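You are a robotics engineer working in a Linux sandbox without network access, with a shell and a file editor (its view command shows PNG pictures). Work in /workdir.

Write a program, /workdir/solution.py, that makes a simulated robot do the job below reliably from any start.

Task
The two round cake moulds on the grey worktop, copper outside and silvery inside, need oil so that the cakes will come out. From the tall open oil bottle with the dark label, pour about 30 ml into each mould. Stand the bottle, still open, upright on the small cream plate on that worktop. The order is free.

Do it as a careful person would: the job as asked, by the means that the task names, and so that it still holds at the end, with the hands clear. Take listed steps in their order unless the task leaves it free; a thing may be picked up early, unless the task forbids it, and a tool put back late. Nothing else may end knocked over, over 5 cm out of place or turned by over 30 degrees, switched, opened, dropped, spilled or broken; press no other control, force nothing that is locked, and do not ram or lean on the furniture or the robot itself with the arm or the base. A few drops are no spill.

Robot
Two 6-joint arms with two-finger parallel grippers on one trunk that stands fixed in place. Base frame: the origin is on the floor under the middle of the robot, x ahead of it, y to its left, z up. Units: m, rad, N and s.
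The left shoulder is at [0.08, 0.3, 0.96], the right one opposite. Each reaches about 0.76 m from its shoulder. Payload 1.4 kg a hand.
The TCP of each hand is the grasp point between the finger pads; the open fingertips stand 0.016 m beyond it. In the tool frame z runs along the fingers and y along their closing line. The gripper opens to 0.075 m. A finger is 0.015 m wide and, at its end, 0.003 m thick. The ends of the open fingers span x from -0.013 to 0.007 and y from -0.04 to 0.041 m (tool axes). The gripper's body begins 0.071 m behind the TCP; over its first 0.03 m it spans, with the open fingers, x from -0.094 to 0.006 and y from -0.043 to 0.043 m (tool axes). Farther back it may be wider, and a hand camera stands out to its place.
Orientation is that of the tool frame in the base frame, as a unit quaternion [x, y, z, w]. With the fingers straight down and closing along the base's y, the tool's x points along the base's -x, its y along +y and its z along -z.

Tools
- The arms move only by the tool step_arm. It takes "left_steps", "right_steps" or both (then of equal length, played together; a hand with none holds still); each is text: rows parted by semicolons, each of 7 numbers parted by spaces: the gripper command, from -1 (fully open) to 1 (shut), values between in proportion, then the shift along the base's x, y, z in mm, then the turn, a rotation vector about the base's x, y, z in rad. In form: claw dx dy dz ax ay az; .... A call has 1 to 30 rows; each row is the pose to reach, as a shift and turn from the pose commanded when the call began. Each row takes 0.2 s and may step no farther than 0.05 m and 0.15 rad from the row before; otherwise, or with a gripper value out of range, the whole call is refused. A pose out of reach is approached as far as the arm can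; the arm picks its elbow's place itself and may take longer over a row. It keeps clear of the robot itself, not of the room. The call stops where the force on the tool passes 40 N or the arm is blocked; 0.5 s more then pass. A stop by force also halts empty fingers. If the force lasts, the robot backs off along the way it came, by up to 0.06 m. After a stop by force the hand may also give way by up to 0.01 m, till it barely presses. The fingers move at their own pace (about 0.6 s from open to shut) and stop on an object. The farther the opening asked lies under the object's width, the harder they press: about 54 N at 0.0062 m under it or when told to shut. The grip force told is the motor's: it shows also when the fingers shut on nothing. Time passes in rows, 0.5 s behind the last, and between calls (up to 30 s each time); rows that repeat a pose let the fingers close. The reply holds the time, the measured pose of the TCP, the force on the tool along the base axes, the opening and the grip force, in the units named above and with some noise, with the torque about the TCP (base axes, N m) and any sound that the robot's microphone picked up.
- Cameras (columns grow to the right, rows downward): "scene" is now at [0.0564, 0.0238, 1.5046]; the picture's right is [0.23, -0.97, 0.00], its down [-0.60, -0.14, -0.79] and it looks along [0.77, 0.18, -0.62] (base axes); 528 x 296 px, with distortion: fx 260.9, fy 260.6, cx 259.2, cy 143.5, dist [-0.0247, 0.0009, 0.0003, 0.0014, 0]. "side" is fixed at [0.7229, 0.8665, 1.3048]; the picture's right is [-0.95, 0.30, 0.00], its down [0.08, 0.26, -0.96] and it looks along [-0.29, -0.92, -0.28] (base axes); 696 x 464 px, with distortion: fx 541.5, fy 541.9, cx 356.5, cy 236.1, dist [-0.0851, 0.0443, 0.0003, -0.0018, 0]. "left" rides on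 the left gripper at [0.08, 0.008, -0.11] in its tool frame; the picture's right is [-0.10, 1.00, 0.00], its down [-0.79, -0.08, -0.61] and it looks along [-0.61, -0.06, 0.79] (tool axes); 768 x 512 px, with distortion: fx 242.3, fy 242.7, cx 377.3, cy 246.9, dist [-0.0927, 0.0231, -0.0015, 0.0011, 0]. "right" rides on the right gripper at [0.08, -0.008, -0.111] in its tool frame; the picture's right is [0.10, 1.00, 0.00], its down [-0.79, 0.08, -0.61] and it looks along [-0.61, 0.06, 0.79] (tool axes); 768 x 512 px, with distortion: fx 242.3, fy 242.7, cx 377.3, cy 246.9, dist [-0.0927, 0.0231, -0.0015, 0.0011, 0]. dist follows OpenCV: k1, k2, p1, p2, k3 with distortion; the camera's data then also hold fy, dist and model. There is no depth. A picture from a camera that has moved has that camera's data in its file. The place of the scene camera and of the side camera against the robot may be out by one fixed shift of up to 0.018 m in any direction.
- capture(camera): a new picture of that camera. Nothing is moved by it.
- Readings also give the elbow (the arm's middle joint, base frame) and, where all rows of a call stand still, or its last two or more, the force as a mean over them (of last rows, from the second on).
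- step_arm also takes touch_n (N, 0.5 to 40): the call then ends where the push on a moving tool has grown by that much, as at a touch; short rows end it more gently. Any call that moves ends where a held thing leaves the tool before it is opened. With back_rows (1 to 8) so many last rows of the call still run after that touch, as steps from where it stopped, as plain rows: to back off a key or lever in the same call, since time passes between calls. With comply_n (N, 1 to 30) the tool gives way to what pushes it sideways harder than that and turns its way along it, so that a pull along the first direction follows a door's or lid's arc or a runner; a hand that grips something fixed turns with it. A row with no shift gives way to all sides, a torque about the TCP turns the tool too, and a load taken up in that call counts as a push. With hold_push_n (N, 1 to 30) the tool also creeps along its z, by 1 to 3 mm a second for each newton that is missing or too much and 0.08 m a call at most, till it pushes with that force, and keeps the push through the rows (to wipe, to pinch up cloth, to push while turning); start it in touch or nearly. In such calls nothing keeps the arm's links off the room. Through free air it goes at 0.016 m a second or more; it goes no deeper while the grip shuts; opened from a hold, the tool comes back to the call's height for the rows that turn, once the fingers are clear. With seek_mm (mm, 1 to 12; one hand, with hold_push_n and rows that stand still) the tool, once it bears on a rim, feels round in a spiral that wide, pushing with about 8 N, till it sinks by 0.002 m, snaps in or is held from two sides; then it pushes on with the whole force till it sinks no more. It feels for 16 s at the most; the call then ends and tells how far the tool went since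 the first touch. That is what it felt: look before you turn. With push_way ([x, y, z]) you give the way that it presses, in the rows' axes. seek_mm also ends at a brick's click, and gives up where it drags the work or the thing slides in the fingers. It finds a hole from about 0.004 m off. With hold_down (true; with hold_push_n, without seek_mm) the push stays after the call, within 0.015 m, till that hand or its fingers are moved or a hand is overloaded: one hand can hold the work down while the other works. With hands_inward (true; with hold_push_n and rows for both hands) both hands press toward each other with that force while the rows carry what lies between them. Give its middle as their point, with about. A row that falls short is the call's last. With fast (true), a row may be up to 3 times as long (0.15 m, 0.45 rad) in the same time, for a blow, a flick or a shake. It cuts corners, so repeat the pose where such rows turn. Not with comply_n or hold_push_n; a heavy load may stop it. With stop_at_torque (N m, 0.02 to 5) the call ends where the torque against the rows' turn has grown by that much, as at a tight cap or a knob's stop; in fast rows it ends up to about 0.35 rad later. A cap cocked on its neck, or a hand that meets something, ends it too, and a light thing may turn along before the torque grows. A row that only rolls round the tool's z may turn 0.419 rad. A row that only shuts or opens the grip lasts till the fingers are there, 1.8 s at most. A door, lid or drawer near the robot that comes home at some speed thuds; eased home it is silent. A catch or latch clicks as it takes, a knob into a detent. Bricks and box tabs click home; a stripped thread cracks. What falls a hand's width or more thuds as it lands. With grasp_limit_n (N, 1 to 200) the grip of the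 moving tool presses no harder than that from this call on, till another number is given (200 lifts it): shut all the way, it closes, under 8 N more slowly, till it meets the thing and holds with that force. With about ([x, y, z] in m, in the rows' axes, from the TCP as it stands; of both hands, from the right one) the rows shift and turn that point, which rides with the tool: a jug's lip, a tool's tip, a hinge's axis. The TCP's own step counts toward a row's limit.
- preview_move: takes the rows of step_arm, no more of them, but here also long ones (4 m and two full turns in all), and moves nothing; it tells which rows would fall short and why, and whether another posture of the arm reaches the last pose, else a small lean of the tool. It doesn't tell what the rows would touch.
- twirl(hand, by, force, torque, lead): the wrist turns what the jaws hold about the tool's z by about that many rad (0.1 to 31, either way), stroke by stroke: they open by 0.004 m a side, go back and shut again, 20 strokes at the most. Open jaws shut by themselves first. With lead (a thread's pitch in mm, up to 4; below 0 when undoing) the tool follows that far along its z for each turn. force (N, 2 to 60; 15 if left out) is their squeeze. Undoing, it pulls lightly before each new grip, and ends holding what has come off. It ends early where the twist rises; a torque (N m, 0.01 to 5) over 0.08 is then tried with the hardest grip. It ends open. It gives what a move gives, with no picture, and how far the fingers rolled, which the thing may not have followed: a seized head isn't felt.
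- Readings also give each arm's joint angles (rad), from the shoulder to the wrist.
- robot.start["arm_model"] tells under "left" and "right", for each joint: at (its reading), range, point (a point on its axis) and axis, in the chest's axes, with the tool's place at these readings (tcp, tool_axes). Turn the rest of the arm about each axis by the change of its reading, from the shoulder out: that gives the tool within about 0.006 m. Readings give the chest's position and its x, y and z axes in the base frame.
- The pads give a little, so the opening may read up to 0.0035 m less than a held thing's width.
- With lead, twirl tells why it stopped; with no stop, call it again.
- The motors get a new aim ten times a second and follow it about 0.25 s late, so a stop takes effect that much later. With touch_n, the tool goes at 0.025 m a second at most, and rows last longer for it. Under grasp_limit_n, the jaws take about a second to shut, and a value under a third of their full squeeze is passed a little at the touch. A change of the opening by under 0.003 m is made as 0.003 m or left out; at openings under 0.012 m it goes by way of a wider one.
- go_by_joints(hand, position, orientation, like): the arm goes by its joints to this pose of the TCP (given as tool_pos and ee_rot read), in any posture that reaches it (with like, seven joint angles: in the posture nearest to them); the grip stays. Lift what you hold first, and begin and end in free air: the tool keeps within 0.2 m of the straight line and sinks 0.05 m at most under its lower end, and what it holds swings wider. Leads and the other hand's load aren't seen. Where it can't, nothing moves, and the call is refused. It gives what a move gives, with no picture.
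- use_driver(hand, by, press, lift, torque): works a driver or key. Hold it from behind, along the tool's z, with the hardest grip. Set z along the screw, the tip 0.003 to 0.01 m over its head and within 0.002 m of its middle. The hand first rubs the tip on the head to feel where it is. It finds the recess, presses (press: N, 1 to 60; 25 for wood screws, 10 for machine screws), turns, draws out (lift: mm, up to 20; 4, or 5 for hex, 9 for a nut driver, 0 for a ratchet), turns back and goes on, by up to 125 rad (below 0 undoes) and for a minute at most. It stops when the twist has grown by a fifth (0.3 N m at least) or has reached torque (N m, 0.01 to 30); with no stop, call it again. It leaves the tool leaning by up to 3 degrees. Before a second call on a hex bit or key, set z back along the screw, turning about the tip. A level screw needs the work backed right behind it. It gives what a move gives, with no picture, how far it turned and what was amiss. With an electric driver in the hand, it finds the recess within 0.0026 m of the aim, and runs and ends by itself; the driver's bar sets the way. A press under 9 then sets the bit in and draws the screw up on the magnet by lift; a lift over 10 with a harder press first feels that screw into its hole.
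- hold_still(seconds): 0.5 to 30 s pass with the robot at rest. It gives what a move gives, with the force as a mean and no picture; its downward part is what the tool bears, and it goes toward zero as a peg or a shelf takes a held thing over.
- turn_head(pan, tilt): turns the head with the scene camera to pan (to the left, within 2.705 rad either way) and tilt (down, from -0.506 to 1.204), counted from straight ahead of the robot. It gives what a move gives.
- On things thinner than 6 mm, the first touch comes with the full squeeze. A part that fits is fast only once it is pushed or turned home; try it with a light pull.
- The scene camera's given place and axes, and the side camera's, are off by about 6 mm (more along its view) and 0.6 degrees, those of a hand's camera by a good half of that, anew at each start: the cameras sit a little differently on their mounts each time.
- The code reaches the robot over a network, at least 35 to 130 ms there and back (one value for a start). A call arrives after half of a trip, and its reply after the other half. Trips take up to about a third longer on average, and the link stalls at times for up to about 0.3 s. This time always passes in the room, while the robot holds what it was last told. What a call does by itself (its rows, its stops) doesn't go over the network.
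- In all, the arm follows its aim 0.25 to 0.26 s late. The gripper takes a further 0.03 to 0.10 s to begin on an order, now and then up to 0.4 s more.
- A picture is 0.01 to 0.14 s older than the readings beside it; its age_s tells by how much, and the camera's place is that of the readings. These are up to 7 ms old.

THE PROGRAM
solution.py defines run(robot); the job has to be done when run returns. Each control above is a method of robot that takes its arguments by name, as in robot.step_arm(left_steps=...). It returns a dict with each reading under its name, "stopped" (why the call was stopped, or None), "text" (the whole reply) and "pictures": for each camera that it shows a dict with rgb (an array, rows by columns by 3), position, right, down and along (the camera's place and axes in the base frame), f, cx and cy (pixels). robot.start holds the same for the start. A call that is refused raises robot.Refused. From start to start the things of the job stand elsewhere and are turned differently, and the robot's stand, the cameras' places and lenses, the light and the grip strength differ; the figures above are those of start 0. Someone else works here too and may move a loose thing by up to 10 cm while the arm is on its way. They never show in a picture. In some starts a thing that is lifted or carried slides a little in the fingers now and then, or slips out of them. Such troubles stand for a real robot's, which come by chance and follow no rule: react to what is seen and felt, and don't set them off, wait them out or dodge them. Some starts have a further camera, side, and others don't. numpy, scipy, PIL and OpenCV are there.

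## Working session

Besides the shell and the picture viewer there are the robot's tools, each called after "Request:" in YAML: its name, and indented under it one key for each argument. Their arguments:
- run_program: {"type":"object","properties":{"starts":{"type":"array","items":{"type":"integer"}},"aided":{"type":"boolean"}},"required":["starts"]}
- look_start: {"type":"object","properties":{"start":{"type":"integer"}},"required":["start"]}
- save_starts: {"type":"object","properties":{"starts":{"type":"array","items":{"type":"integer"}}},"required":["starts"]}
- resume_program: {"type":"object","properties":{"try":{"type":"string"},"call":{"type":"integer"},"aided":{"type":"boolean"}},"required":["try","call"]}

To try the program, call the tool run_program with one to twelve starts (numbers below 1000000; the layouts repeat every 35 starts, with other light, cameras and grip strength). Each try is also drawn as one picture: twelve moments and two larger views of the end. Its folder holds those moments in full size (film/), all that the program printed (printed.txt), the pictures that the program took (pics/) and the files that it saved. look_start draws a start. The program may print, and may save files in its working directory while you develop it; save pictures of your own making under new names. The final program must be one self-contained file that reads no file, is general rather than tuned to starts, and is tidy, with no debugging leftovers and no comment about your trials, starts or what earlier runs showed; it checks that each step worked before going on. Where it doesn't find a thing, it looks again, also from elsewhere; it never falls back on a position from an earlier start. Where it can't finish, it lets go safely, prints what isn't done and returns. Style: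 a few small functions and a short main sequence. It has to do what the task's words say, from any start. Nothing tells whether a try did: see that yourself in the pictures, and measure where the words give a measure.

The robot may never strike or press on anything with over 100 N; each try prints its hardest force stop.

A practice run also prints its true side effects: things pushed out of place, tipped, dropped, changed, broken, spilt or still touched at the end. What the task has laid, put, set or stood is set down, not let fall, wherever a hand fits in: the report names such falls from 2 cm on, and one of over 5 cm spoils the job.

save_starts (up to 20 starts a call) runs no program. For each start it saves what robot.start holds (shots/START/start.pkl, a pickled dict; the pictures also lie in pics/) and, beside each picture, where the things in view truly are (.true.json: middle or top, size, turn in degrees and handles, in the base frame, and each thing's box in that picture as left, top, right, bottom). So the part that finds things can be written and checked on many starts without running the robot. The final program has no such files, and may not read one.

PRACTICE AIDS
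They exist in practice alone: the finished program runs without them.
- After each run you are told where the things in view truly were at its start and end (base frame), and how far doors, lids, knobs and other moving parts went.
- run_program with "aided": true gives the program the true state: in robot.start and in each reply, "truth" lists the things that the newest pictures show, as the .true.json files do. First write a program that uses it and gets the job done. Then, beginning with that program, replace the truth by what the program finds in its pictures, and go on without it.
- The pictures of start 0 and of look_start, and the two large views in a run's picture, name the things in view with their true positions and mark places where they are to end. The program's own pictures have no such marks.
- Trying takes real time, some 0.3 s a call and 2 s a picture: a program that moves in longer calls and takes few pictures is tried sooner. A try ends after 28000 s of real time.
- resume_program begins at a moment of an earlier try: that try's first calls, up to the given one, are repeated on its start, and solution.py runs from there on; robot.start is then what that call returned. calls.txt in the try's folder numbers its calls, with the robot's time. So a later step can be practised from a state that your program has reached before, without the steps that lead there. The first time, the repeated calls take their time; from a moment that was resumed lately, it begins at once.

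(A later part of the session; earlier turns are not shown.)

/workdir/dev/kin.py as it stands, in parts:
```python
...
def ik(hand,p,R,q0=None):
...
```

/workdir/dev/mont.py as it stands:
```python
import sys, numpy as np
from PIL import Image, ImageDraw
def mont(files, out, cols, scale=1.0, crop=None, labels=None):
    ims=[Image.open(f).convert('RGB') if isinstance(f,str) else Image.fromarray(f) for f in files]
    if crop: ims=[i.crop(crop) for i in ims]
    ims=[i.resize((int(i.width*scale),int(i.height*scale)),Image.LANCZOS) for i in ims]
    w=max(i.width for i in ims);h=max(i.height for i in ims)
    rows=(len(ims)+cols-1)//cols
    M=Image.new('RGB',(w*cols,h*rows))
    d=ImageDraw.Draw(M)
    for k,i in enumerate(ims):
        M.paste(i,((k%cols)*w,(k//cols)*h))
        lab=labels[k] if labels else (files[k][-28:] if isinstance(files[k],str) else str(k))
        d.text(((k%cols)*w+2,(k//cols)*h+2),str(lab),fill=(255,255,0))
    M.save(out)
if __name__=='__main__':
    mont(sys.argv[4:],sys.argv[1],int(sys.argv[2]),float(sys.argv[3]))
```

```bash
cd /workdir && cat > dev/reach.py <<'E'
import sys; sys.path.insert(0,'/workdir/dev')
from kin import *
np.set_printoptions(precision=3,suppress=True,linewidth=150)
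for tgt in [(.64,.33),(.70,.235),(.59,.33),(.62,.31)]:
  for L in (0.2,0.215):
    res=[]
    for yaw in range(-30,41,10):
        R=level(np.radians(yaw),0,np.radians(-95))
        lip=np.array([*tgt,1.03]); p=lip-R@np.array([-L,0,0])
        q,e=ik('right',p,R,[0.5,.8,0,1.6,-.5,1.57,-1.5])
        res.append(f"{yaw}:{q[3]:.2f}/{e*1000:.0f}")
    print(tgt,L,' '.join(res))
E
python3 dev/reach.py
cat > solution.py <<'E'
import time, numpy as np
from scipy.spatial.transform import Rotation as Rot
np.set_printoptions(precision=4,suppress=True,linewidth=160)
def level(yaw,pitch=0.0,roll=0.0):
    R0=np.array([[0,0,1],[0,1,0],[-1,0,0]],float)
    return Rot.from_euler('ZYX',[yaw,pitch,roll])*Rot.from_matrix(R0)
class Arm:
    def __init__(s,robot,hand):
        s.robot=robot;s.hand=hand;s.r=robot.start;s.grip=-1
        s.cp=s.p.copy();s.cR=s.R
    @property
    def p(s): return np.array(s.r[s.hand+'_tool_pos'])
    @property
    def R(s): return Rot.from_quat(s.r[s.hand+'_ee_rot'])
    def move(s,p,R=None,v=0.035,w=0.12,**kw):
        R=s.cR if R is None else R
        d=np.array(p)-s.cp; rv=(R*s.cR.inv()).as_rotvec()
        n=int(max(1,np.ceil(np.linalg.norm(d)/v),np.ceil(np.linalg.norm(rv)/w)))
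        rows=';'.join(' '.join(f'{x:.4f}' for x in [s.grip,*(d*1000*k/n),*(rv*k/n)]) for k in range(1,n+1))
        t=time.time()
        s.r=s.robot.step_arm(**{s.hand+'_steps':rows},**kw)
        s.cp=np.array(p,float);s.cR=R
        print(s.hand,'n',n,'t',s.r['time_s'],'real',round(time.time()-t,2),'err',(s.p-s.cp)*1000,np.degrees((s.R*s.cR.inv()).as_rotvec()),s.r['stopped'],list(s.r.get('pictures',{})),'F',s.r[s.hand+'_wrist_force'],s.r[s.hand+'_ft_torque'])
        return s.r
def run(robot):
    print([a for a in dir(robot) if not a.startswith('_')])
    tr={t['name']:t for t in robot.start['truth']} if isinstance(robot.start['truth'],list) else robot.start['truth']
    print(tr.get('oil bottle'))
    A=Arm(robot,'right');L=Arm(robot,'left')
    A.move([0.36,-0.3,1.0])
    print(A.r['text'])
    A.move([0.42,-0.3,1.06],level(0))
    L.move([0.36,0.3,1.0])
    L.move([0.42,0.3,1.08],level(-0.5,0.6))
    t=time.time();r=robot.turn_head(pan=0.0,tilt=0.75);print(r['time_s'],time.time()-t,list(r.get('pictures',{})))
    for c in('scene','right','left'):
        t=time.time();r=robot.capture(camera=c);print(r.get('time_s'),time.time()-t,list(r))
    b=np.array(tr['oil bottle']['centre']);b[2]=1.03
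    yaw=0.3;u=np.array([np.cos(yaw),np.sin(yaw),0])
    for d in(0.2,0.12,0.07):
        A.move(b-d*u,level(yaw))
        r=robot.capture(camera='right')
    print(r['truth'])
E
```

```text
(0.64, 0.33) 0.2 -30:0.24/58 -20:0.24/39 -10:0.24/26 0:0.24/21 10:0.24/22 20:0.24/33 30:0.24/52 40:0.24/79
(0.64, 0.33) 0.215 -30:0.24/47 -20:0.24/28 -10:0.24/17 0:0.24/12 10:0.24/15 20:0.24/28 30:0.24/50 40:0.24/80
(0.7, 0.235) 0.2 -30:0.24/27 -20:0.24/12 -10:0.24/4 0:0.24/3 10:0.24/10 20:0.24/26 30:0.24/50 40:0.24/81
(0.7, 0.235) 0.215 -30:0.24/16 -20:0.24/2 -10:0.55/0 0:0.53/0 10:0.24/5 20:0.24/23 30:0.24/51 40:0.24/85
(0.59, 0.33) 0.2 -30:0.24/39 -20:0.24/19 -10:0.24/4 0:0.53/0 10:0.57/0 20:0.24/0 30:0.24/16 40:0.24/40
(0.59, 0.33) 0.215 -30:0.24/28 -20:0.24/8 -10:0.58/0 0:0.75/0 10:0.74/0 20:0.53/0 30:0.24/13 40:0.24/41
(0.62, 0.31) 0.2 -30:0.24/37 -20:0.24/18 -10:0.24/5 0:0.41/0 10:0.38/0 20:0.24/8 30:0.24/25 40:0.24/52
(0.62, 0.31) 0.215 -30:0.24/26 -20:0.24/8 -10:0.55/0 0:0.69/0 10:0.62/0 20:0.24/3 30:0.24/24 40:0.24/53
```

Request:
run_program:
  starts: [0]
  aided: true

```text
start 0: the program ran to its end; ended at 15 s after 14 calls; force stops 0; side effects: none; picture: runs/003_start0/film.png
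truly, at the start (base frame, m): oil bottle middle [0.66, 0.017, 1.059], turned -83.0 degrees; copper cake mould middle [0.59, 0.33, 0.931], turned -90.0 degrees; copper cake mould middle [0.57, 0.15, 0.931], turned -90.0 degrees; dessert plate middle [0.563, -0.149, 0.901], turned 101.0 degrees; lid middle [0.5, 0.03, 0.898], turned -90.0 degrees; cutlery drawer middle [0.656, 0.342, 0.753], slid to 0.0 (shut 0.0, open 0.359); lamp button middle [0.765, 0.325, 0.908], slid to -0.0 (shut 0.0, open 0.004); utensil drawer middle [0.656, -0.061, 0.753], slid to 0.0 (shut 0.0, open 0.359); tea towel middle [0.696, -0.257, 1.126], its own corners [[0.659, -0.303, 0.891], [0.601, -0.303, 0.951], [0.693, -0.253, 1.495], [0.661, -0.191, 1.111]], 8% lying open; battery table lamp middle [0.809, 0.325, 1.036], turned -90.0 degrees; oven temperature dial middle [0.479, 0.7, 0.764], turned to 0.0 degrees (shut 0.0, open 260.0); kitchen roll middle [0.75, 0.085, 1.002], turned -90.0 degrees
truly, at the end (base frame, m): oil bottle middle [0.66, 0.017, 1.059], turned -83.0 degrees; copper cake mould middle [0.59, 0.33, 0.931], turned -90.0 degrees; copper cake mould middle [0.57, 0.15, 0.931], turned -90.0 degrees; dessert plate middle [0.563, -0.149, 0.901], turned 101.0 degrees; lid middle [0.5, 0.03, 0.898], turned -90.0 degrees; kitchen roll middle [0.75, 0.085, 1.002], turned -90.0 degrees; bottle stopper middle [0.825, 0.0, 0.909], turned -90.0 degrees; tea towel middle [0.696, -0.257, 1.126], its own corners [[0.659, -0.303, 0.891], [0.601, -0.303, 0.951], [0.693, -0.253, 1.495], [0.661, -0.191, 1.111]], 8% lying open; utensil drawer middle [0.656, -0.061, 0.753], slid to 0.0 (shut 0.0, open 0.359); mug middle [0.856, -0.123, 0.942], turned -70.0 degrees; dark tray middle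 [0.88, -0.09, 0.898], turned -90.0 degrees; tall glass middle [0.9, 0.15, 0.955], turned -90.0 degrees; tall glass middle [0.93, 0.075, 0.955], turned -90.0 degrees; lamp button middle [0.765, 0.325, 0.908], slid to -0.0 (shut 0.0, open 0.004); battery table lamp middle [0.809, 0.325, 1.036], turned -90.0 degrees; cutlery drawer middle [0.656, 0.342, 0.753], slid to 0.0 (shut 0.0, open 0.359)
truly, parts that move: cutlery drawer slides from 0 (shut) to 359 (open) mm: 0 at the start, 0 to 0 on the way, 0 at the end; lamp button slides from 0 (shut) to 4 (open) mm: -0 at the start, -0 to -0 on the way, -0 at the end; utensil drawer slides from 0 (shut) to 359 (open) mm: 0 at the start, 0 to 0 on the way, 0 at the end; oven temperature dial turns from 0 (shut) to 260 (open) degrees: 0 at the start, 0 to 0 on the way, 0 at the end
yaw': -83.0, 'tilt': 0, 'foot_top_z': [0.89, 1.228]}, {'name': 'copper cake mould', 'centre': [0.59, 0.33, 0.931], 'size': [0.168, 0.16, 0.082], 'yaw': -90.0, 'tilt': 0, 'foot_top_z': [0.89, 0.972]}, {'name': 'copper cake mould', 'centre': [0.57, 0.15, 0.931], 'size': [0.168, 0.16, 0.082], 'yaw': -90.0, 'tilt': 0, 'foot_top_z': [0.89, 0.972]}, {'name': 'dessert plate', 'centre': [0.563, -0.149, 0.901], 'size': [0.18, 0.18, 0.022], 'yaw': 101.0, 'tilt': 0, 'foot_top_z': [0.89, 0.912]}, {'name': 'lid', 'centre': [0.5, 0.03, 0.898], 'size': [0.03, 0.03, 0.016], 'yaw': -90.0, 'tilt': 0, 'foot_top_z': [0.89, 0.906]}, {'name': 'kitchen roll', 'centre': [0.75, 0.085, 1.002], 'size': [0.072, 0.068, 0.225], 'yaw': -90.0, 'tilt': 0, 'foot_top_z': [0.89, 1.115]}, {'name': 'bottle stopper', 'centre': [0.825, 0.0, 0.909], 'size': [0.036, 0.036, 0.03], 'yaw': -90.0, 'tilt': 0, 'foot_top_z': [0.894, 0.924]}, {'name': 'tea towel', 'centre': [0.696, -0.257, 1.126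], 'corners': [[0.76, -0.221, 1.083], [0.661, -0.191, 1.111], [0.601, -0.303, 0.951], [0.742, -0.31, 0.913]], 'top_z': 1.495, 'own_corners': [[0.659, -0.303, 0.891], [0.601, -0.303, 0.951], [0.693, -0.253, 1.495], [0.661, -0.191, 1.111]], 'lies_open': 0.08}, {'name': 'utensil drawer', 'centre': [0.656, -0.061, 0.753], 'handles': [[0.448, -0.061, 0.769]], 'moves': 'slides', 'axis': [-1.0, 0.0, 0.0], 'now': 0.0, 'shut_open': [0.0, 0.359]}, {'name': 'mug', 'centre': [0.856, -0.123, 0.942], 'size': [0.121, 0.082, 0.095], 'yaw': -70.0, 'tilt': 0, 'foot_top_z': [0.894, 0.989], 'handles': [[0.875, -0.173, 0.948]]}, {'name': 'dark tray', 'centre': [0.88, -0.09, 0.898], 'size': [0.26, 0.19, 0.016], 'yaw': -90.0, 'tilt': 0, 'foot_top_z': [0.89, 0.906]}, {'name': 'tall glass', 'centre': [0.9, 0.15, 0.955], 'size': [0.056, 0.055, 0.13], 'yaw': -90.0, 'tilt': 0, 'foot_top_z': [0.89, 1.02]}, {'name': 'tall glass', 'centre': [0.93, 0.075, 0.955], 'size': [0.056, 0.055, 0.13], 'yaw': -90.0, 'tilt': 0, 'foot_top_z': [0.89, 1.02]}, {'name': 'lamp button', 'centre': [0.765, 0.325, 0.908], 'handles': [[0.765, 0.325, 0.914]], 'moves': 'slides', 'axis': [0.0, 0.0, -1.0], 'now': -0.0, 'shut_open': [0.0, 0.004]}, {'name': 'battery table lamp', 'centre': [0.809, 0.325, 1.036], 'size': [0.156, 0.149, 0.292], 'yaw': -90.0, 'tilt': 0, 'foot_top_z': [0.89, 1.182]}, {'name': 'cutlery drawer', 'centre': [0.656, 0.342, 0.753], 'handles': [[0.448, 0.342, 0.769]], 'moves': 'slides', 'axis': [-1.0, 0.0, 0.0], 'now': 0.0, 'shut_open': [0.0, 0.359]}]
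```

```bash
cd /workdir; cut -c1-330 runs/003_start0/printed.txt | head -50; ls runs/003_start0 runs/003_start0/*/ | head -80; cat runs/003_start0/calls.txt | cut -c1-150
```

```text
['Refused', 'start']
{'name': 'oil bottle', 'centre': [0.66, 0.017, 1.059], 'size': [0.062, 0.062, 0.338], 'yaw': -83.0, 'tilt': 0, 'foot_top_z': [0.89, 1.228]}
right n 4 t 1.4 real 2.17 err [-1.  -0.3 -4.3] [ 0.1132  0.8027 -0.112 ] None [] F [0.3, -0.4, -2.5] [0.0, -0.05, -0.04]
time_s: 1.4
left_tool_pos: [0.3973, 0.2989, 0.8855]
left_ee_rot: [0.006, 1.0, 0.004, 0.001]
left_wrist_force: [-0.7, 0.0, -0.8]
left_ft_torque: [0.03, 0.03, -0.01]
left_opening: 0.0751
left_grasp_force: 0.1
left_joint angles: [0.007, 0.464, 0.0, 1.628, 1.047, 1.578, -0.005]
left_elbow: [0.198, 0.2988, 1.196]
right_tool_pos: [0.359, -0.3003, 0.9957]
right_ee_rot: [-0.001, 1.0, 0.004, -0.005]
right_wrist_force: [0.3, -0.4, -2.5]
right_ft_torque: [0.0, -0.05, -0.04]
right_opening: 0.0751
right_grasp_force: 0.1
right_joint angles: [-0.003, 0.286, 0.0, 1.438, 1.429, 1.564, -0.005]
right_elbow: [0.154, -0.3, 1.213]
right joints allow a turn about the tool's z of: [2.094, -2.094]
chest position: [0.0001, -0.0001, 0.9598]
chest axes: [[1.0, 0.0, 0.0], [0.0, 1.0, 0.0], [0.0, 0.0, 1.0]]
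head pan, tilt: [0.229, 0.663]
right n 14 t 4.8 real 4.6 err [-0.2 -1.3  3.5] [-0.2431 -0.1621  0.2431] None [] F [0.8, 2.6, 3.8] [-0.04, 0.16, -0.05]
left n 4 t 6.2 real 1.98 err [ 0.7 -0.8 -5.1] [-0.1105  0.8031 -0.1115] None [] F [-3.5, 0.5, -4.6] [-0.02, -0.06, 0.0]
left n 9 t 8.7 real 3.56 err [ 0.8 -0.1  0.3] [-0.0688  0.5527 -0.0036] None [] F [4.8, 0.9, 3.3] [0.0, 0.12, -0.07]
9.9 1.5170068740844727 []
None 1.3473803997039795 ['stopped', 'text', 'taken', 'truth', 'pictures']
None 1.7896673679351807 ['stopped', 'text', 'taken', 'truth', 'pictures']
None 2.070171356201172 ['stopped', 'text', 'taken', 'truth', 'pictures']
right n 8 t 12.4 real 3.49 err [-0.5327 -2.096  -1.4   ] [-0.3373  0.6048 -0.023 ] None [] F [-3.7, -3.5, 2.5] [-0.13, 0.09, 0.04]
right n 3 t 13.7 real 1.97 err [-0.5596 -2.4376  5.    ] [ 0.3008 -0.3642 -0.1953] None [] F [-6.5, -4.0, 0.4] [0.01, -0.04, -0.03]
right n 2 t 14.8 real 1.57 err [-1.7264 -3.0136  4.6   ] [ 0.3933 -0.4324 -0.1032] None [] F [-6.6, -3.9, 1.0] [0.03, -0.08, -0.06]
[{'name': 'oil bottle', 'centre': [0.66, 0.017, 1.059], 'size': [0.062, 0.062, 0.338], 'yaw': -83.0, 'tilt': 0, 'foot_top_z': [0.89, 1.228]}, {'name': 'copper cake mould', 'centre': [0.59, 0.33, 0.931], 'size': [0.168, 0.16, 0.082], 'yaw': -90.0, 'tilt': 0, 'foot_top_z': [0.89, 0.972]}, {'name': 'copper cake mould', 'centre': [0
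runs/003_start0:
calls.txt
film
film.png
pics
printed.txt
solution.py

runs/003_start0/film/:
00_0s.png
01_0s.png
02_6s.png
03_6s.png
04_6s.png
05_6s.png
06_10s.png
07_10s.png
08_10s.png
09_10s.png
10_15s.png
11_15s.png

runs/003_start0/pics/:
000_left.json
000_left.png
000_right.json
000_right.png
000_scene.json
000_scene.png
000_side.json
000_side.png
007_scene.json
007_scene.png
008_right.json
008_right.png
009_left.json
009_left.png
011_right.json
011_right.png
013_right.json
013_right.png
015_right.json
015_right.png
1 1.4 s step_arm
2 4.8 s step_arm
3 6.2 s step_arm
4 8.7 s step_arm
5 9.9 s turn_head
6 10.0 s capture
7 10.1 s capture
8 10.2 s capture
9 12.4 s step_arm
10 12.5 s capture
11 13.7 s step_arm
12 13.8 s capture
13 14.8 s step_arm
14 14.8 s capture
```

View /workdir/runs/003_start0/film.png

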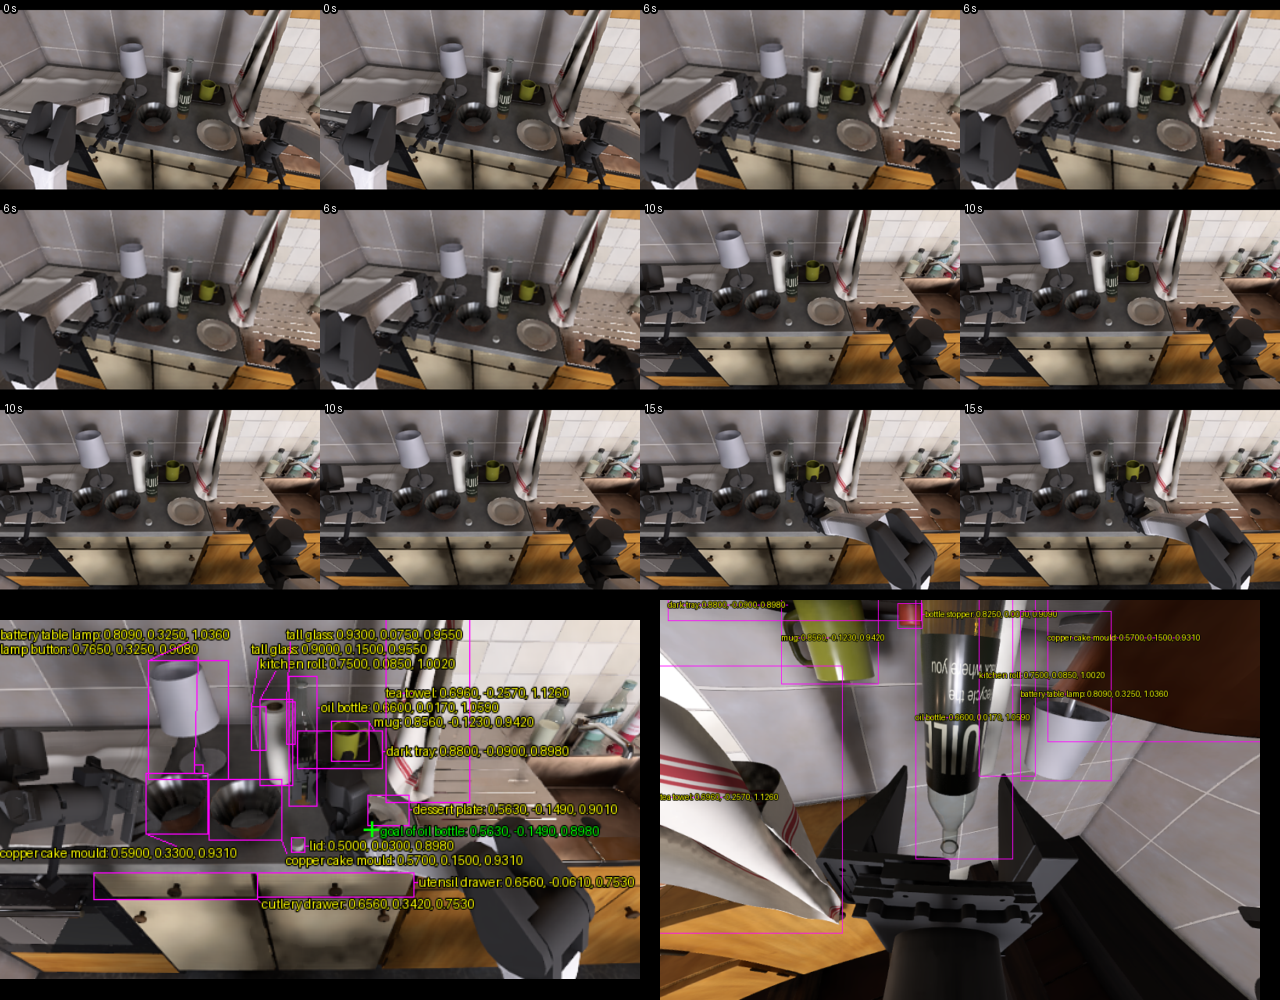

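```bash
cd /workdir && python3 - <<'E'
import sys; sys.path.insert(0,'dev')
from mont import mont
from PIL import Image
import numpy as np
fs=['008_right','009_left','011_right','015_right']
mont([np.array(Image.open(f'runs/003_start0/pics/{f}.png').convert('RGB'))[::-1,::-1].copy() for f in fs],'dev/m1.png',2,1.0,labels=fs)
E
```

```text
(no output)
```

View /workdir/dev/m1.png

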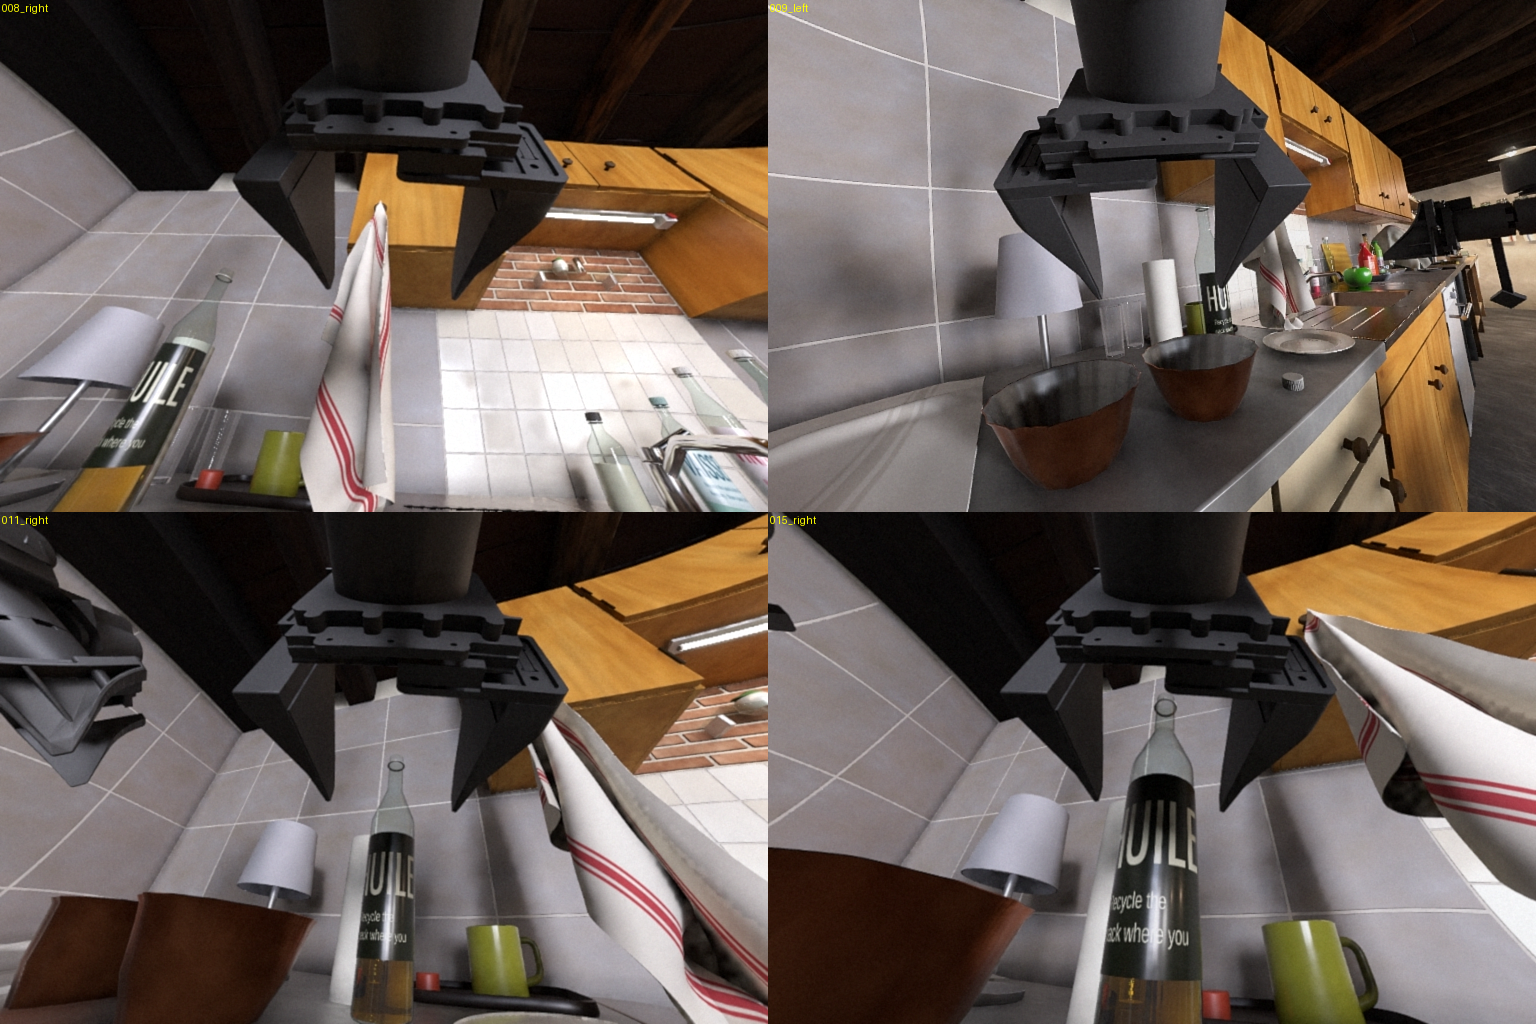

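```bash
cd /workdir && cat > dev/base.py <<'E'
import time, pickle, numpy as np
from scipy.spatial.transform import Rotation as Rot
np.set_printoptions(precision=3,suppress=True,linewidth=160)
def level(yaw,pitch=0.0,roll=0.0):
    R0=np.array([[0,0,1],[0,1,0],[-1,0,0]],float)
    return Rot.from_euler('ZYX',[yaw,pitch,roll])*Rot.from_matrix(R0)
class Arm:
    def __init__(s,robot,hand,grip=-1):
        s.robot=robot;s.hand=hand;s.r=robot.start;s.grip=grip
        if hand+'_tool_pos' not in s.r: s.r=robot.hold_still(seconds=0.5)
        s.cp=s.p.copy();s.cR=s.R
    @property
    def p(s): return np.array(s.r[s.hand+'_tool_pos'])
    @property
    def R(s): return Rot.from_quat(s.r[s.hand+'_ee_rot'])
    def path(s,poses,**kw):
        rows=';'.join(' '.join(f'{x:.4f}' for x in [s.grip,*((p-s.cp)*1000),*(R*s.cR.inv()).as_rotvec()]) for p,R in poses)
        s.r=s.robot.step_arm(**{s.hand+'_steps':rows},**kw)
        s.cp=np.array(poses[-1][0],float);s.cR=poses[-1][1]
        print(s.hand,'n',len(poses),'t',s.r['time_s'],'err',(s.p-s.cp)*1000,np.degrees((s.R*s.cR.inv()).as_rotvec()),s.r['stopped'],'F',s.r[s.hand+'_wrist_force'],s.r[s.hand+'_ft_torque'],'op',s.r[s.hand+'_opening'],s.r[s.hand+'_grasp_force'],'q',s.r[s.hand+'_joint angles'])
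        return s.r
    def move(s,p,R=None,v=0.035,w=0.12,n=1,off=(0,0,0),**kw):
        R=s.cR if R is None else R
        p0=s.cp+s.cR.apply(off)
        d=np.array(p)-p0; rv=(R*s.cR.inv()).as_rotvec()
        n=int(max(n,np.ceil(np.linalg.norm(d)/v),np.ceil(np.linalg.norm(rv)/w)))
        P=[]
        for k in range(1,n+1):
            Rk=Rot.from_rotvec(rv*k/n)*s.cR
            P.append((p0+d*k/n-Rk.apply(off),Rk))
        return s.path(P,**kw)
def watch(L,target,yaw,pitch,dist):
    R=level(yaw,pitch)
    d=R.apply([-np.sin(0.2),0,np.cos(0.2)])
    cam=np.array(target)-dist*d
    return L.move(cam-R.apply([0.08,0.008,-0.11]),R)
def things(r,name): return [t for t in r['truth'] if t['name']==name]
E
cat dev/base.py - > solution.py <<'E'
def run(robot):
    b=np.array(things(robot.start,'oil bottle')[0]['centre']);b[2]=1.02
    m=np.array(sorted(things(robot.start,'copper cake mould'),key=lambda t:t['centre'][1])[0]['centre'])
    A=Arm(robot,'right');L=Arm(robot,'left')
    A.move([0.36,-0.3,1.0])
    A.move([0.42,-0.3,1.06],level(0))
    L.move([0.36,0.3,1.05])
    L.move([0.40,0.3,1.12],level(-0.5,0.9))
    yaw=0.3;u=np.array([np.cos(yaw),np.sin(yaw),0])
    A.move(b-0.2*u,level(yaw))
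    A.move(b-0.05*u);robot.capture(camera='right')
    A.move(b+0.003*u,v=0.015);robot.capture(camera='right')
    A.grip=1;A.move(A.cp,n=5);r=robot.capture(camera='right');print(things(r,'oil bottle'))
    A.move(A.cp+[0,0,0.06],v=0.015);r=robot.capture(camera='right');print(things(r,'oil bottle'))
    A.move([0.52,-0.06,1.10],level(-0.2));r=robot.capture(camera='left');print(things(r,'oil bottle'))
    lipoff=(-0.208,0,0)
    A.move([m[0],m[1]-0.03,1.13],level(-0.2,0,-1.2),off=lipoff,w=0.08,v=0.02)
    watch(L,[m[0],m[1],0.98],-0.9,1.1,0.24)
    r=robot.capture(camera='left');print(things(r,'oil bottle'))
    A.move([m[0],m[1]-0.01,1.05],level(-0.2,0,-1.40),off=lipoff,w=0.04,v=0.02)
    r=robot.capture(camera='left');print(things(r,'oil bottle'))
    robot.capture(camera='right');robot.capture(camera='scene')
    for a in np.arange(82,96,1.5):
        A.move([m[0],m[1]-0.01,1.05],level(-0.2,0,-np.radians(a)),off=lipoff,n=2)
        r=robot.capture(camera='left');print(a,things(r,'oil bottle'))
    print(r['text'][:1500]);print(things(r,'copper cake mould'))
    robot.capture(camera='right');robot.capture(camera='scene')
    A.move([m[0],m[1]-0.03,1.13],level(-0.2,0,-1.2),off=lipoff,w=0.08,v=0.02)
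    r=robot.capture(camera='left')
E
```

```text
(no output)
```

Request:
run_program:
  starts: [0]
  aided: true

```text
start 0: the program ran to its end; ended at 40 s after 46 calls; force stops 0; side effects: oil bottle tipped; oil bottle is still touched; picture: runs/004_start0/film.png
truly, at the start (base frame, m): oil bottle middle [0.66, 0.017, 1.059], turned -83.0 degrees; copper cake mould middle [0.59, 0.33, 0.931], turned -90.0 degrees; copper cake mould middle [0.57, 0.15, 0.931], turned -90.0 degrees; dessert plate middle [0.563, -0.149, 0.901], turned 101.0 degrees; lid middle [0.5, 0.03, 0.898], turned -90.0 degrees; cutlery drawer middle [0.656, 0.342, 0.753], slid to 0.0 (shut 0.0, open 0.359); lamp button middle [0.765, 0.325, 0.908], slid to -0.0 (shut 0.0, open 0.004); utensil drawer middle [0.656, -0.061, 0.753], slid to 0.0 (shut 0.0, open 0.359); tea towel middle [0.696, -0.257, 1.126], its own corners [[0.659, -0.303, 0.891], [0.601, -0.303, 0.951], [0.693, -0.253, 1.495], [0.661, -0.191, 1.111]], 8% lying open; battery table lamp middle [0.809, 0.325, 1.036], turned -90.0 degrees; oven temperature dial middle [0.479, 0.7, 0.764], turned to 0.0 degrees (shut 0.0, open 260.0); kitchen roll middle [0.75, 0.085, 1.002], turned -90.0 degrees
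truly, at the end (base frame, m): oil bottle middle [0.532, -0.034, 1.024], turned -129.0 degrees; copper cake mould middle [0.59, 0.33, 0.931], turned -90.0 degrees; copper cake mould middle [0.57, 0.15, 0.931], turned -90.0 degrees; dessert plate middle [0.557, -0.172, 0.901], turned 111.0 degrees; lid middle [0.5, 0.03, 0.898], turned -90.0 degrees; kitchen roll middle [0.75, 0.085, 1.002], turned -90.0 degrees; tea towel middle [0.696, -0.257, 1.126], its own corners [[0.659, -0.303, 0.891], [0.601, -0.303, 0.951], [0.693, -0.253, 1.495], [0.661, -0.191, 1.111]], 8% lying open; utensil drawer middle [0.656, -0.061, 0.753], slid to 0.0 (shut 0.0, open 0.359); bottle stopper middle [0.825, 0.0, 0.909], turned -90.0 degrees; lamp button middle [0.765, 0.325, 0.908], slid to -0.0 (shut 0.0, open 0.004); battery table lamp middle [0.809, 0.325, 1.036], turned -90.0 degrees; mug middle [0.856, -0.123, 0.942], turned -70.0 degrees; dark tray middle [0.88, -0.09, 0.898], turned -90.0 degrees; cutlery drawer middle [0.656, 0.342, 0.753], slid to 0.0 (shut 0.0, open 0.359); tall glass middle [0.9, 0.15, 0.955], turned -90.0 degrees; tall glass middle [0.93, 0.075, 0.955], turned -90.0 degrees
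truly, parts that move: cutlery drawer slides from 0 (shut) to 359 (open) mm: 0 at the start, 0 to 0 on the way, 0 at the end; lamp button slides from 0 (shut) to 4 (open) mm: -0 at the start, -0 to -0 on the way, -0 at the end; utensil drawer slides from 0 (shut) to 359 (open) mm: 0 at the start, 0 to 0 on the way, 0 at the end; oven temperature dial turns from 0 (shut) to 260 (open) degrees: 0 at the start, 0 to 0 on the way, 0 at the end
 'foot_top_z': [0.953, 1.025]}]
right n 2 t 31.9 err [ -1.302  -0.97  -44.041] [-4.155  5.513  0.329] None F [-0.1, 0.2, -8.0] [0.11, -0.06, -0.01] op 0.0597 48.6 q [0.782, 0.607, 0.0, 1.874, -0.766, 2.545, -1.506]
88.0 [{'name': 'oil bottle', 'centre': [0.53, -0.03, 0.993], 'size': [0.062, 0.062, 0.338], 'yaw': 168.0, 'tilt': 91, 'foot_top_z': [0.954, 1.032]}]
right n 2 t 33.0 err [ -1.278  -1.154 -45.085] [-4.156  5.479  0.269] None F [-0.2, -0.4, -7.6] [0.09, -0.03, 0.0] op 0.0597 48.6 q [0.782, 0.599, 0.0, 1.873, -0.756, 2.545, -1.532]
89.5 [{'name': 'oil bottle', 'centre': [0.53, -0.03, 0.997], 'size': [0.062, 0.062, 0.338], 'yaw': 160.0, 'tilt': 93, 'foot_top_z': [0.954, 1.04]}]
right n 2 t 34.1 err [ -0.083  -0.377 -45.13 ] [-3.971  5.602  0.259] None F [0.1, -0.7, -8.4] [0.07, -0.04, -0.05] op 0.0597 48.8 q [0.78, 0.59, 0.0, 1.861, -0.731, 2.545, -1.553]
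91.0 [{'name': 'oil bottle', 'centre': [0.531, -0.03, 1.001], 'size': [0.062, 0.062, 0.338], 'yaw': 151.0, 'tilt': 94, 'foot_top_z': [0.954, 1.048]}]
right n 2 t 35.2 err [ -0.416  -0.94  -45.973] [-4.841  6.119  0.293] None F [0.0, -0.7, -7.6] [-0.05, 0.0, -0.02] op 0.0597 48.8 q [0.78, 0.579, 0.0, 1.859, -0.712, 2.545, -1.588]
92.5 [{'name': 'oil bottle', 'centre': [0.53, -0.03, 1.004], 'size': [0.062, 0.062, 0.338], 'yaw': 138.0, 'tilt': 96, 'foot_top_z': [0.951, 1.058]}]
right n 2 t 36.3 err [ -0.177  -0.943 -45.009] [-4.642  5.843  0.338] None F [3.3, 3.9, -9.7] [0.11, -0.09, -0.05] op 0.0597 48.9 q [0.78, 0.571, 0.0, 1.854, -0.702, 2.545, -1.614]
94.0 [{'name': 'oil bottle', 'centre': [0.531, -0.03, 1.01], 'size': [0.062, 0.062, 0.338], 'yaw': 133.0, 'tilt': 98, 'foot_top_z': [0.952, 1.067]}]
right n 2 t 37.4 err [  0.633  -0.085 -43.336] [-4.443  5.567  0.389] None F [-0.1, -0.4, -7.5] [-0.01, -0.01, -0.02] op 0.0597 48.6 q [0.782, 0.564, 0.0, 1.843, -0.696, 2.545, -1.646]
95.5 [{'name': 'oil bottle', 'centre': [0.531, -0.029, 1.016], 'size': [0.062, 0.062, 0.338], 'yaw': 130.0, 'tilt': 99, 'foot_top_z': [0.955, 1.077]}]
taken
[{'name': 'copper cake mould', 'centre': [0.59, 0.33, 0.931], 'size': [0.168, 0.16, 0.082], 'yaw': -90.0, 'tilt': 0, 'foot_top_z': [0.89, 0.972]}, {'name': 'copper cake mould', 'centre': [0.57, 0.15, 0.931], 'size': [0.168, 0.16, 0.082], 'yaw': -90.0, 'tilt': 0, 'foot_top_z': [0.89, 0.972]}]
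right n 6 t 39.6 err [ -1.485   1.1   -38.23 ] [-3.859  5.044  0.404] None F [1.3, 3.2, -4.5] [0.02, 0.1, -0.09] op 0.0597 48.6 q [0.766, 0.532, 0.0, 1.852, -0.686, 2.527, -1.178]
```

```bash
cd /workdir; sed -e "s/'name': 'oil bottle', //; s/'size': \[0.062, 0.062, 0.338\], //" runs/004_start0/printed.txt | cut -c1-220 | sed -n 5,34p; ls runs/004_start0/pics/*.png | xargs -n1 basename | tr '\n' ' '
cat > dev/show.py <<'E'
import sys; sys.path.insert(0,'/workdir/dev')
from mont import mont
from PIL import Image
import numpy as np, glob
# usage: show.py run cols scale crop names...
run,cols,scale,crop=sys.argv[1],int(sys.argv[2]),float(sys.argv[3]),sys.argv[4]
crop=None if crop=='-' else tuple(map(int,crop.split(',')))
d=glob.glob(f'/workdir/runs/{run}*')[0]
ims=[];labs=[]
for n in sys.argv[5:]:
    f=sorted(glob.glob(f'{d}/pics/{int(n):03d}_*.png'))[0]
    a=np.array(Image.open(f).convert('RGB'))
    if 'left' in f or 'right' in f: a=a[::-1,::-1].copy()
    ims.append(a);labs.append(f.split('/')[-1])
mont(ims,'/workdir/dev/m1.png',cols,scale,crop,labs)
E
python3 dev/show.py 004 3 0.66 - 8 10 12 14 16 19 21 22 23
```

```text
right n 8 t 10.6 err [-0.233 -1.796 -0.5  ] [-0.017  0.653  0.137] None F [-4.5, -5.2, 0.2] [-0.01, 0.06, 0.07] op 0.0751 0.0 q [0.689, 0.124, 0.0, 2.354, -0.897, 1.958, 0.007]
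right n 5 t 12.2 err [-0.533 -2.324  5.2  ] [ 0.461 -0.34  -0.035] None F [-8.3, -4.5, 0.0] [0.05, -0.09, -0.03] op 0.0751 0.0 q [0.567, 0.586, 0.0, 1.689, -0.714, 1.84, 0.003]
right n 4 t 13.7 err [-1.466 -1.587  6.1  ] [ 0.461 -0.34  -0.035] None F [-8.8, -4.9, -0.3] [0.03, -0.06, -0.02] op 0.0751 0.0 q [0.543, 0.771, 0.0, 1.37, -0.579, 1.815, 0.003]
right n 5 t 15.6 err [-1.266 -2.087  5.6  ] [-0.007 -0.493 -0.183] None F [-5.9, -3.1, 0.6] [-0.03, -0.03, 0.04] op 0.0609 53.8 q [0.543, 0.771, 0.0, 1.37, -0.579, 1.817, -0.003]
[{'centre': [0.66, 0.017, 1.059], 'yaw': -83.0, 'tilt': 0, 'foot_top_z': [0.89, 1.228]}]
right n 5 t 17.4 err [ -1.266  -1.087 -51.2  ] [-3.278  5.409 -0.079] None F [3.9, 2.6, -5.6] [0.05, -0.15, -0.09] op 0.0597 48.8 q [0.543, 0.764, 0.0, 1.255, -0.339, 1.815, 0.0]
[{'centre': [0.66, 0.019, 1.059], 'yaw': -87.0, 'tilt': 0, 'foot_top_z': [0.89, 1.228]}]
right n 5 t 19.2 err [ -2.7   2.2 -46.7] [-5.746  6.936  1.281] None F [3.9, 2.0, -5.6] [0.01, 0.11, 0.07] op 0.0597 48.6 q [0.745, 0.302, 0.0, 1.861, -0.424, 2.494, 0.012]
[{'centre': [0.517, -0.054, 1.086], 'yaw': -114.0, 'tilt': 6, 'foot_top_z': [0.914, 1.258]}]
right n 15 t 22.9 err [ -2.885  -1.4   -30.63 ] [-2.186  4.359  0.665] None F [-4.9, -5.5, -4.7] [0.18, -0.03, 0.11] op 0.0597 48.6 q [0.763, 0.504, 0.0, 1.864, -0.682, 2.52, -1.159]
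left n 6 t 24.4 err [-35.232  36.744 -23.153] [-2.684 -2.732  6.369] None F [-6.0, 1.3, -3.6] [-0.06, 0.03, -0.02] op 0.0751 0.1 q [0.15, 0.693, 0.0, 0.471, 1.529, 1.264, -0.571]
[{'centre': [0.532, -0.039, 1.033], 'yaw': -128.0, 'tilt': 70, 'foot_top_z': [0.94, 1.125]}]
right n 5 t 26.1 err [ -1.078  -0.412 -26.147] [-2.519  4.117  0.781] None F [1.3, 0.2, -2.1] [0.02, 0.09, 0.04] op 0.0597 48.5 q [0.784, 0.628, 0.0, 1.876, -0.826, 2.539, -1.365]
[{'centre': [0.532, -0.028, 0.99], 'yaw': -148.0, 'tilt': 82, 'foot_top_z': [0.929, 1.051]}]
right n 2 t 27.4 err [ -1.579  -0.63  -31.352] [-2.629  4.154  0.446] None F [-2.6, -3.8, -3.9] [0.14, -0.09, 0.08] op 0.0597 48.8 q [0.784, 0.628, 0.0, 1.876, -0.822, 2.545, -1.396]
82.0 [{'centre': [0.531, -0.029, 0.989], 'yaw': -155.0, 'tilt': 84, 'foot_top_z': [0.934, 1.044]}]
right n 2 t 28.7 err [ -1.042  -0.957 -37.454] [-3.41   4.953  0.384] None F [2.8, 2.6, -5.4] [0.01, 0.1, -0.02] op 0.0597 49.0 q [0.782, 0.628, 0.0, 1.876, -0.803, 2.545, -1.424]
83.5 [{'centre': [0.531, -0.029, 0.987], 'yaw': -163.0, 'tilt': 86, 'foot_top_z': [0.939, 1.035]}]
right n 2 t 29.8 err [ -1.234  -0.722 -43.772] [-4.191  5.75   0.408] None F [2.1, 2.4, -8.2] [0.05, 0.0, 0.0] op 0.0597 48.4 q [0.782, 0.627, 0.0, 1.876, -0.784, 2.545, -1.45]
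85.0 [{'centre': [0.531, -0.03, 0.984], 'yaw': -174.0, 'tilt': 88, 'foot_top_z': [0.943, 1.025]}]
right n 2 t 30.9 err [ -0.954  -1.326 -43.802] [-4.254  5.667  0.29 ] None F [3.6, 3.9, -9.3] [0.04, -0.09, -0.03] op 0.0597 48.5 q [0.78, 0.616, 0.0, 1.874, -0.775, 2.545, -1.482]
86.5 [{'centre': [0.53, -0.03, 0.989], 'yaw': 176.0, 'tilt': 90, 'foot_top_z': [0.953, 1.025]}]
right n 2 t 31.9 err [ -1.302  -0.97  -44.041] [-4.155  5.513  0.329] None F [-0.1, 0.2, -8.0] [0.11, -0.06, -0.01] op 0.0597 48.6 q [0.782, 0.607, 0.0, 1.874, -0.766, 2.545, -1.506]
88.0 [{'centre': [0.53, -0.03, 0.993], 'yaw': 168.0, 'tilt': 91, 'foot_top_z': [0.954, 1.032]}]
right n 2 t 33.0 err [ -1.278  -1.154 -45.085] [-4.156  5.479  0.269] None F [-0.2, -0.4, -7.6] [0.09, -0.03, 0.0] op 0.0597 48.6 q [0.782, 0.599, 0.0, 1.873, -0.756, 2.545, -1.532]
89.5 [{'centre': [0.53, -0.03, 0.997], 'yaw': 160.0, 'tilt': 93, 'foot_top_z': [0.954, 1.04]}]
right n 2 t 34.1 err [ -0.083  -0.377 -45.13 ] [-3.971  5.602  0.259] None F [0.1, -0.7, -8.4] [0.07, -0.04, -0.05] op 0.0597 48.8 q [0.78, 0.59, 0.0, 1.861, -0.731, 2.545, -1.553]
91.0 [{'centre': [0.531, -0.03, 1.001], 'yaw': 151.0, 'tilt': 94, 'foot_top_z': [0.954, 1.048]}]
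right n 2 t 35.2 err [ -0.416  -0.94  -45.973] [-4.841  6.119  0.293] None F [0.0, -0.7, -7.6] [-0.05, 0.0, -0.02] op 0.0597 48.8 q [0.78, 0.579, 0.0, 1.859, -0.712, 2.545, -1.588]
92.5 [{'centre': [0.53, -0.03, 1.004], 'yaw': 138.0, 'tilt': 96, 'foot_top_z': [0.951, 1.058]}]
000_left.png 000_right.png 000_scene.png 000_side.png 009_right.png 011_right.png 013_right.png 016_right.png 018_left.png 022_left.png 024_left.png 025_right.png 026_scene.png 028_left.png 030_left.png 032_left.png 034_left.png 037_left.png 039_left.png 041_left.png 043_left.png 045_left.png 048_left.png 049_right.png 050_scene.png 052_left.png Traceback (most recent call last):
  File "/workdir/dev/show.py", line 11, in <module>
    f=sorted(glob.glob(f'{d}/pics/{int(n):03d}_*.png'))[0]
      ~~~~~~~~~~~~~~~~~~~~~~~~~~~~~~~~~~~~~~~~~~~~~~~~~^^^
IndexError: list index out of range
```

View /workdir/dev/m1.png

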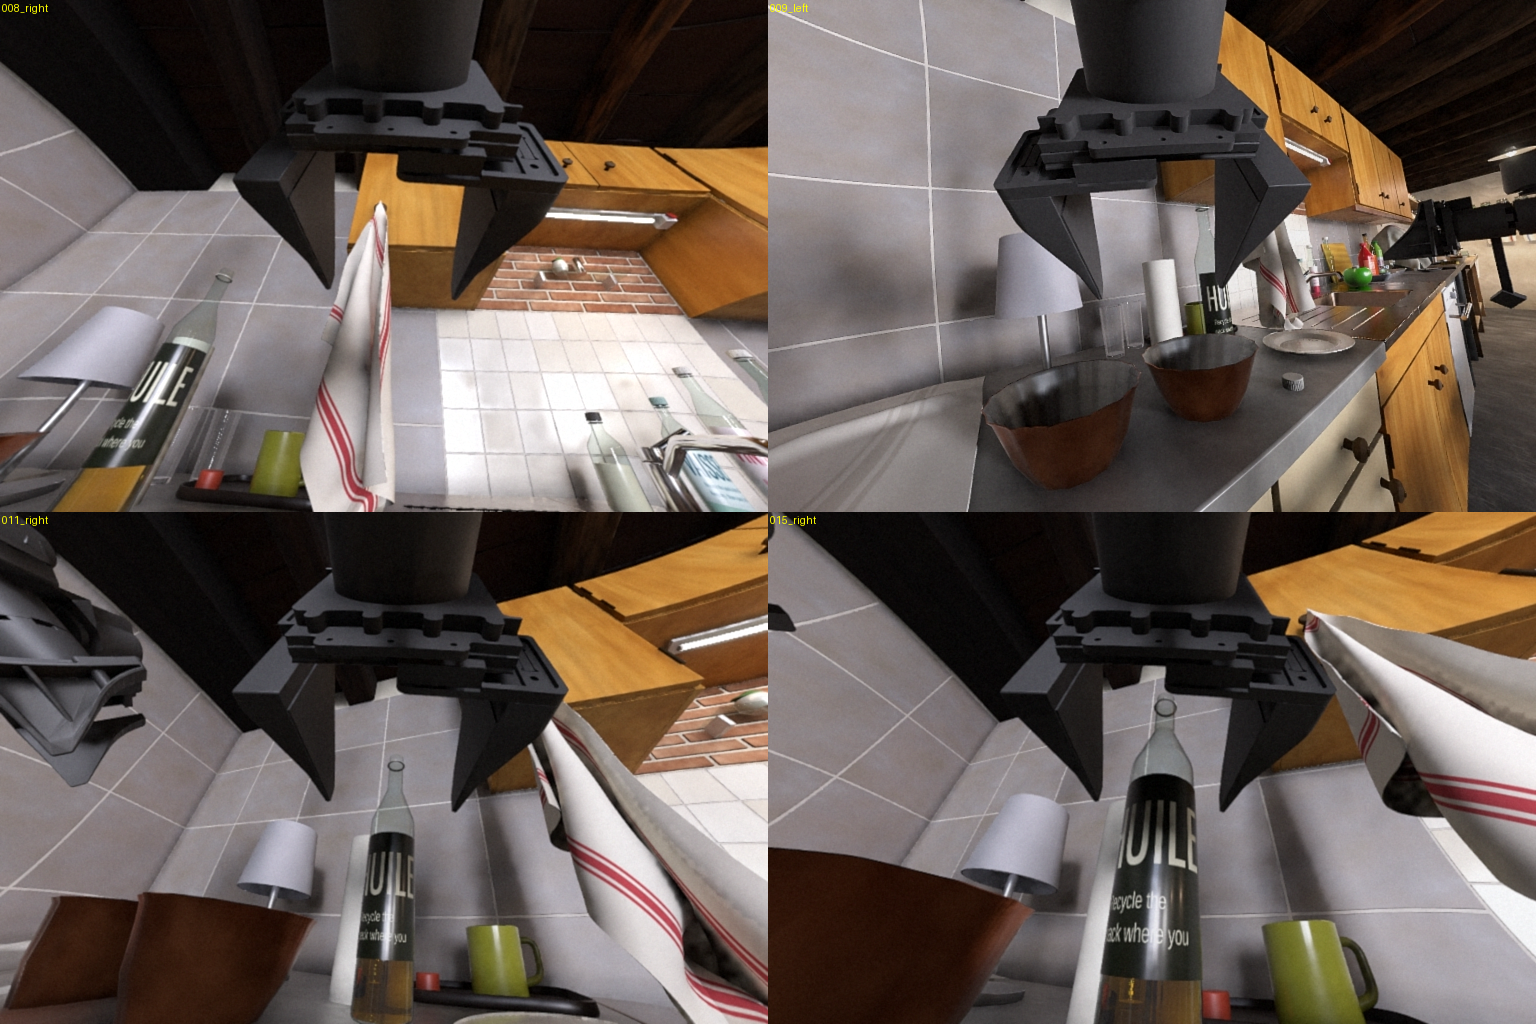

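```bash
cd /workdir && python3 dev/show.py 004 3 0.66 - 13 16 18 24 25 26 37 45 48
```

```text
(no output)
```

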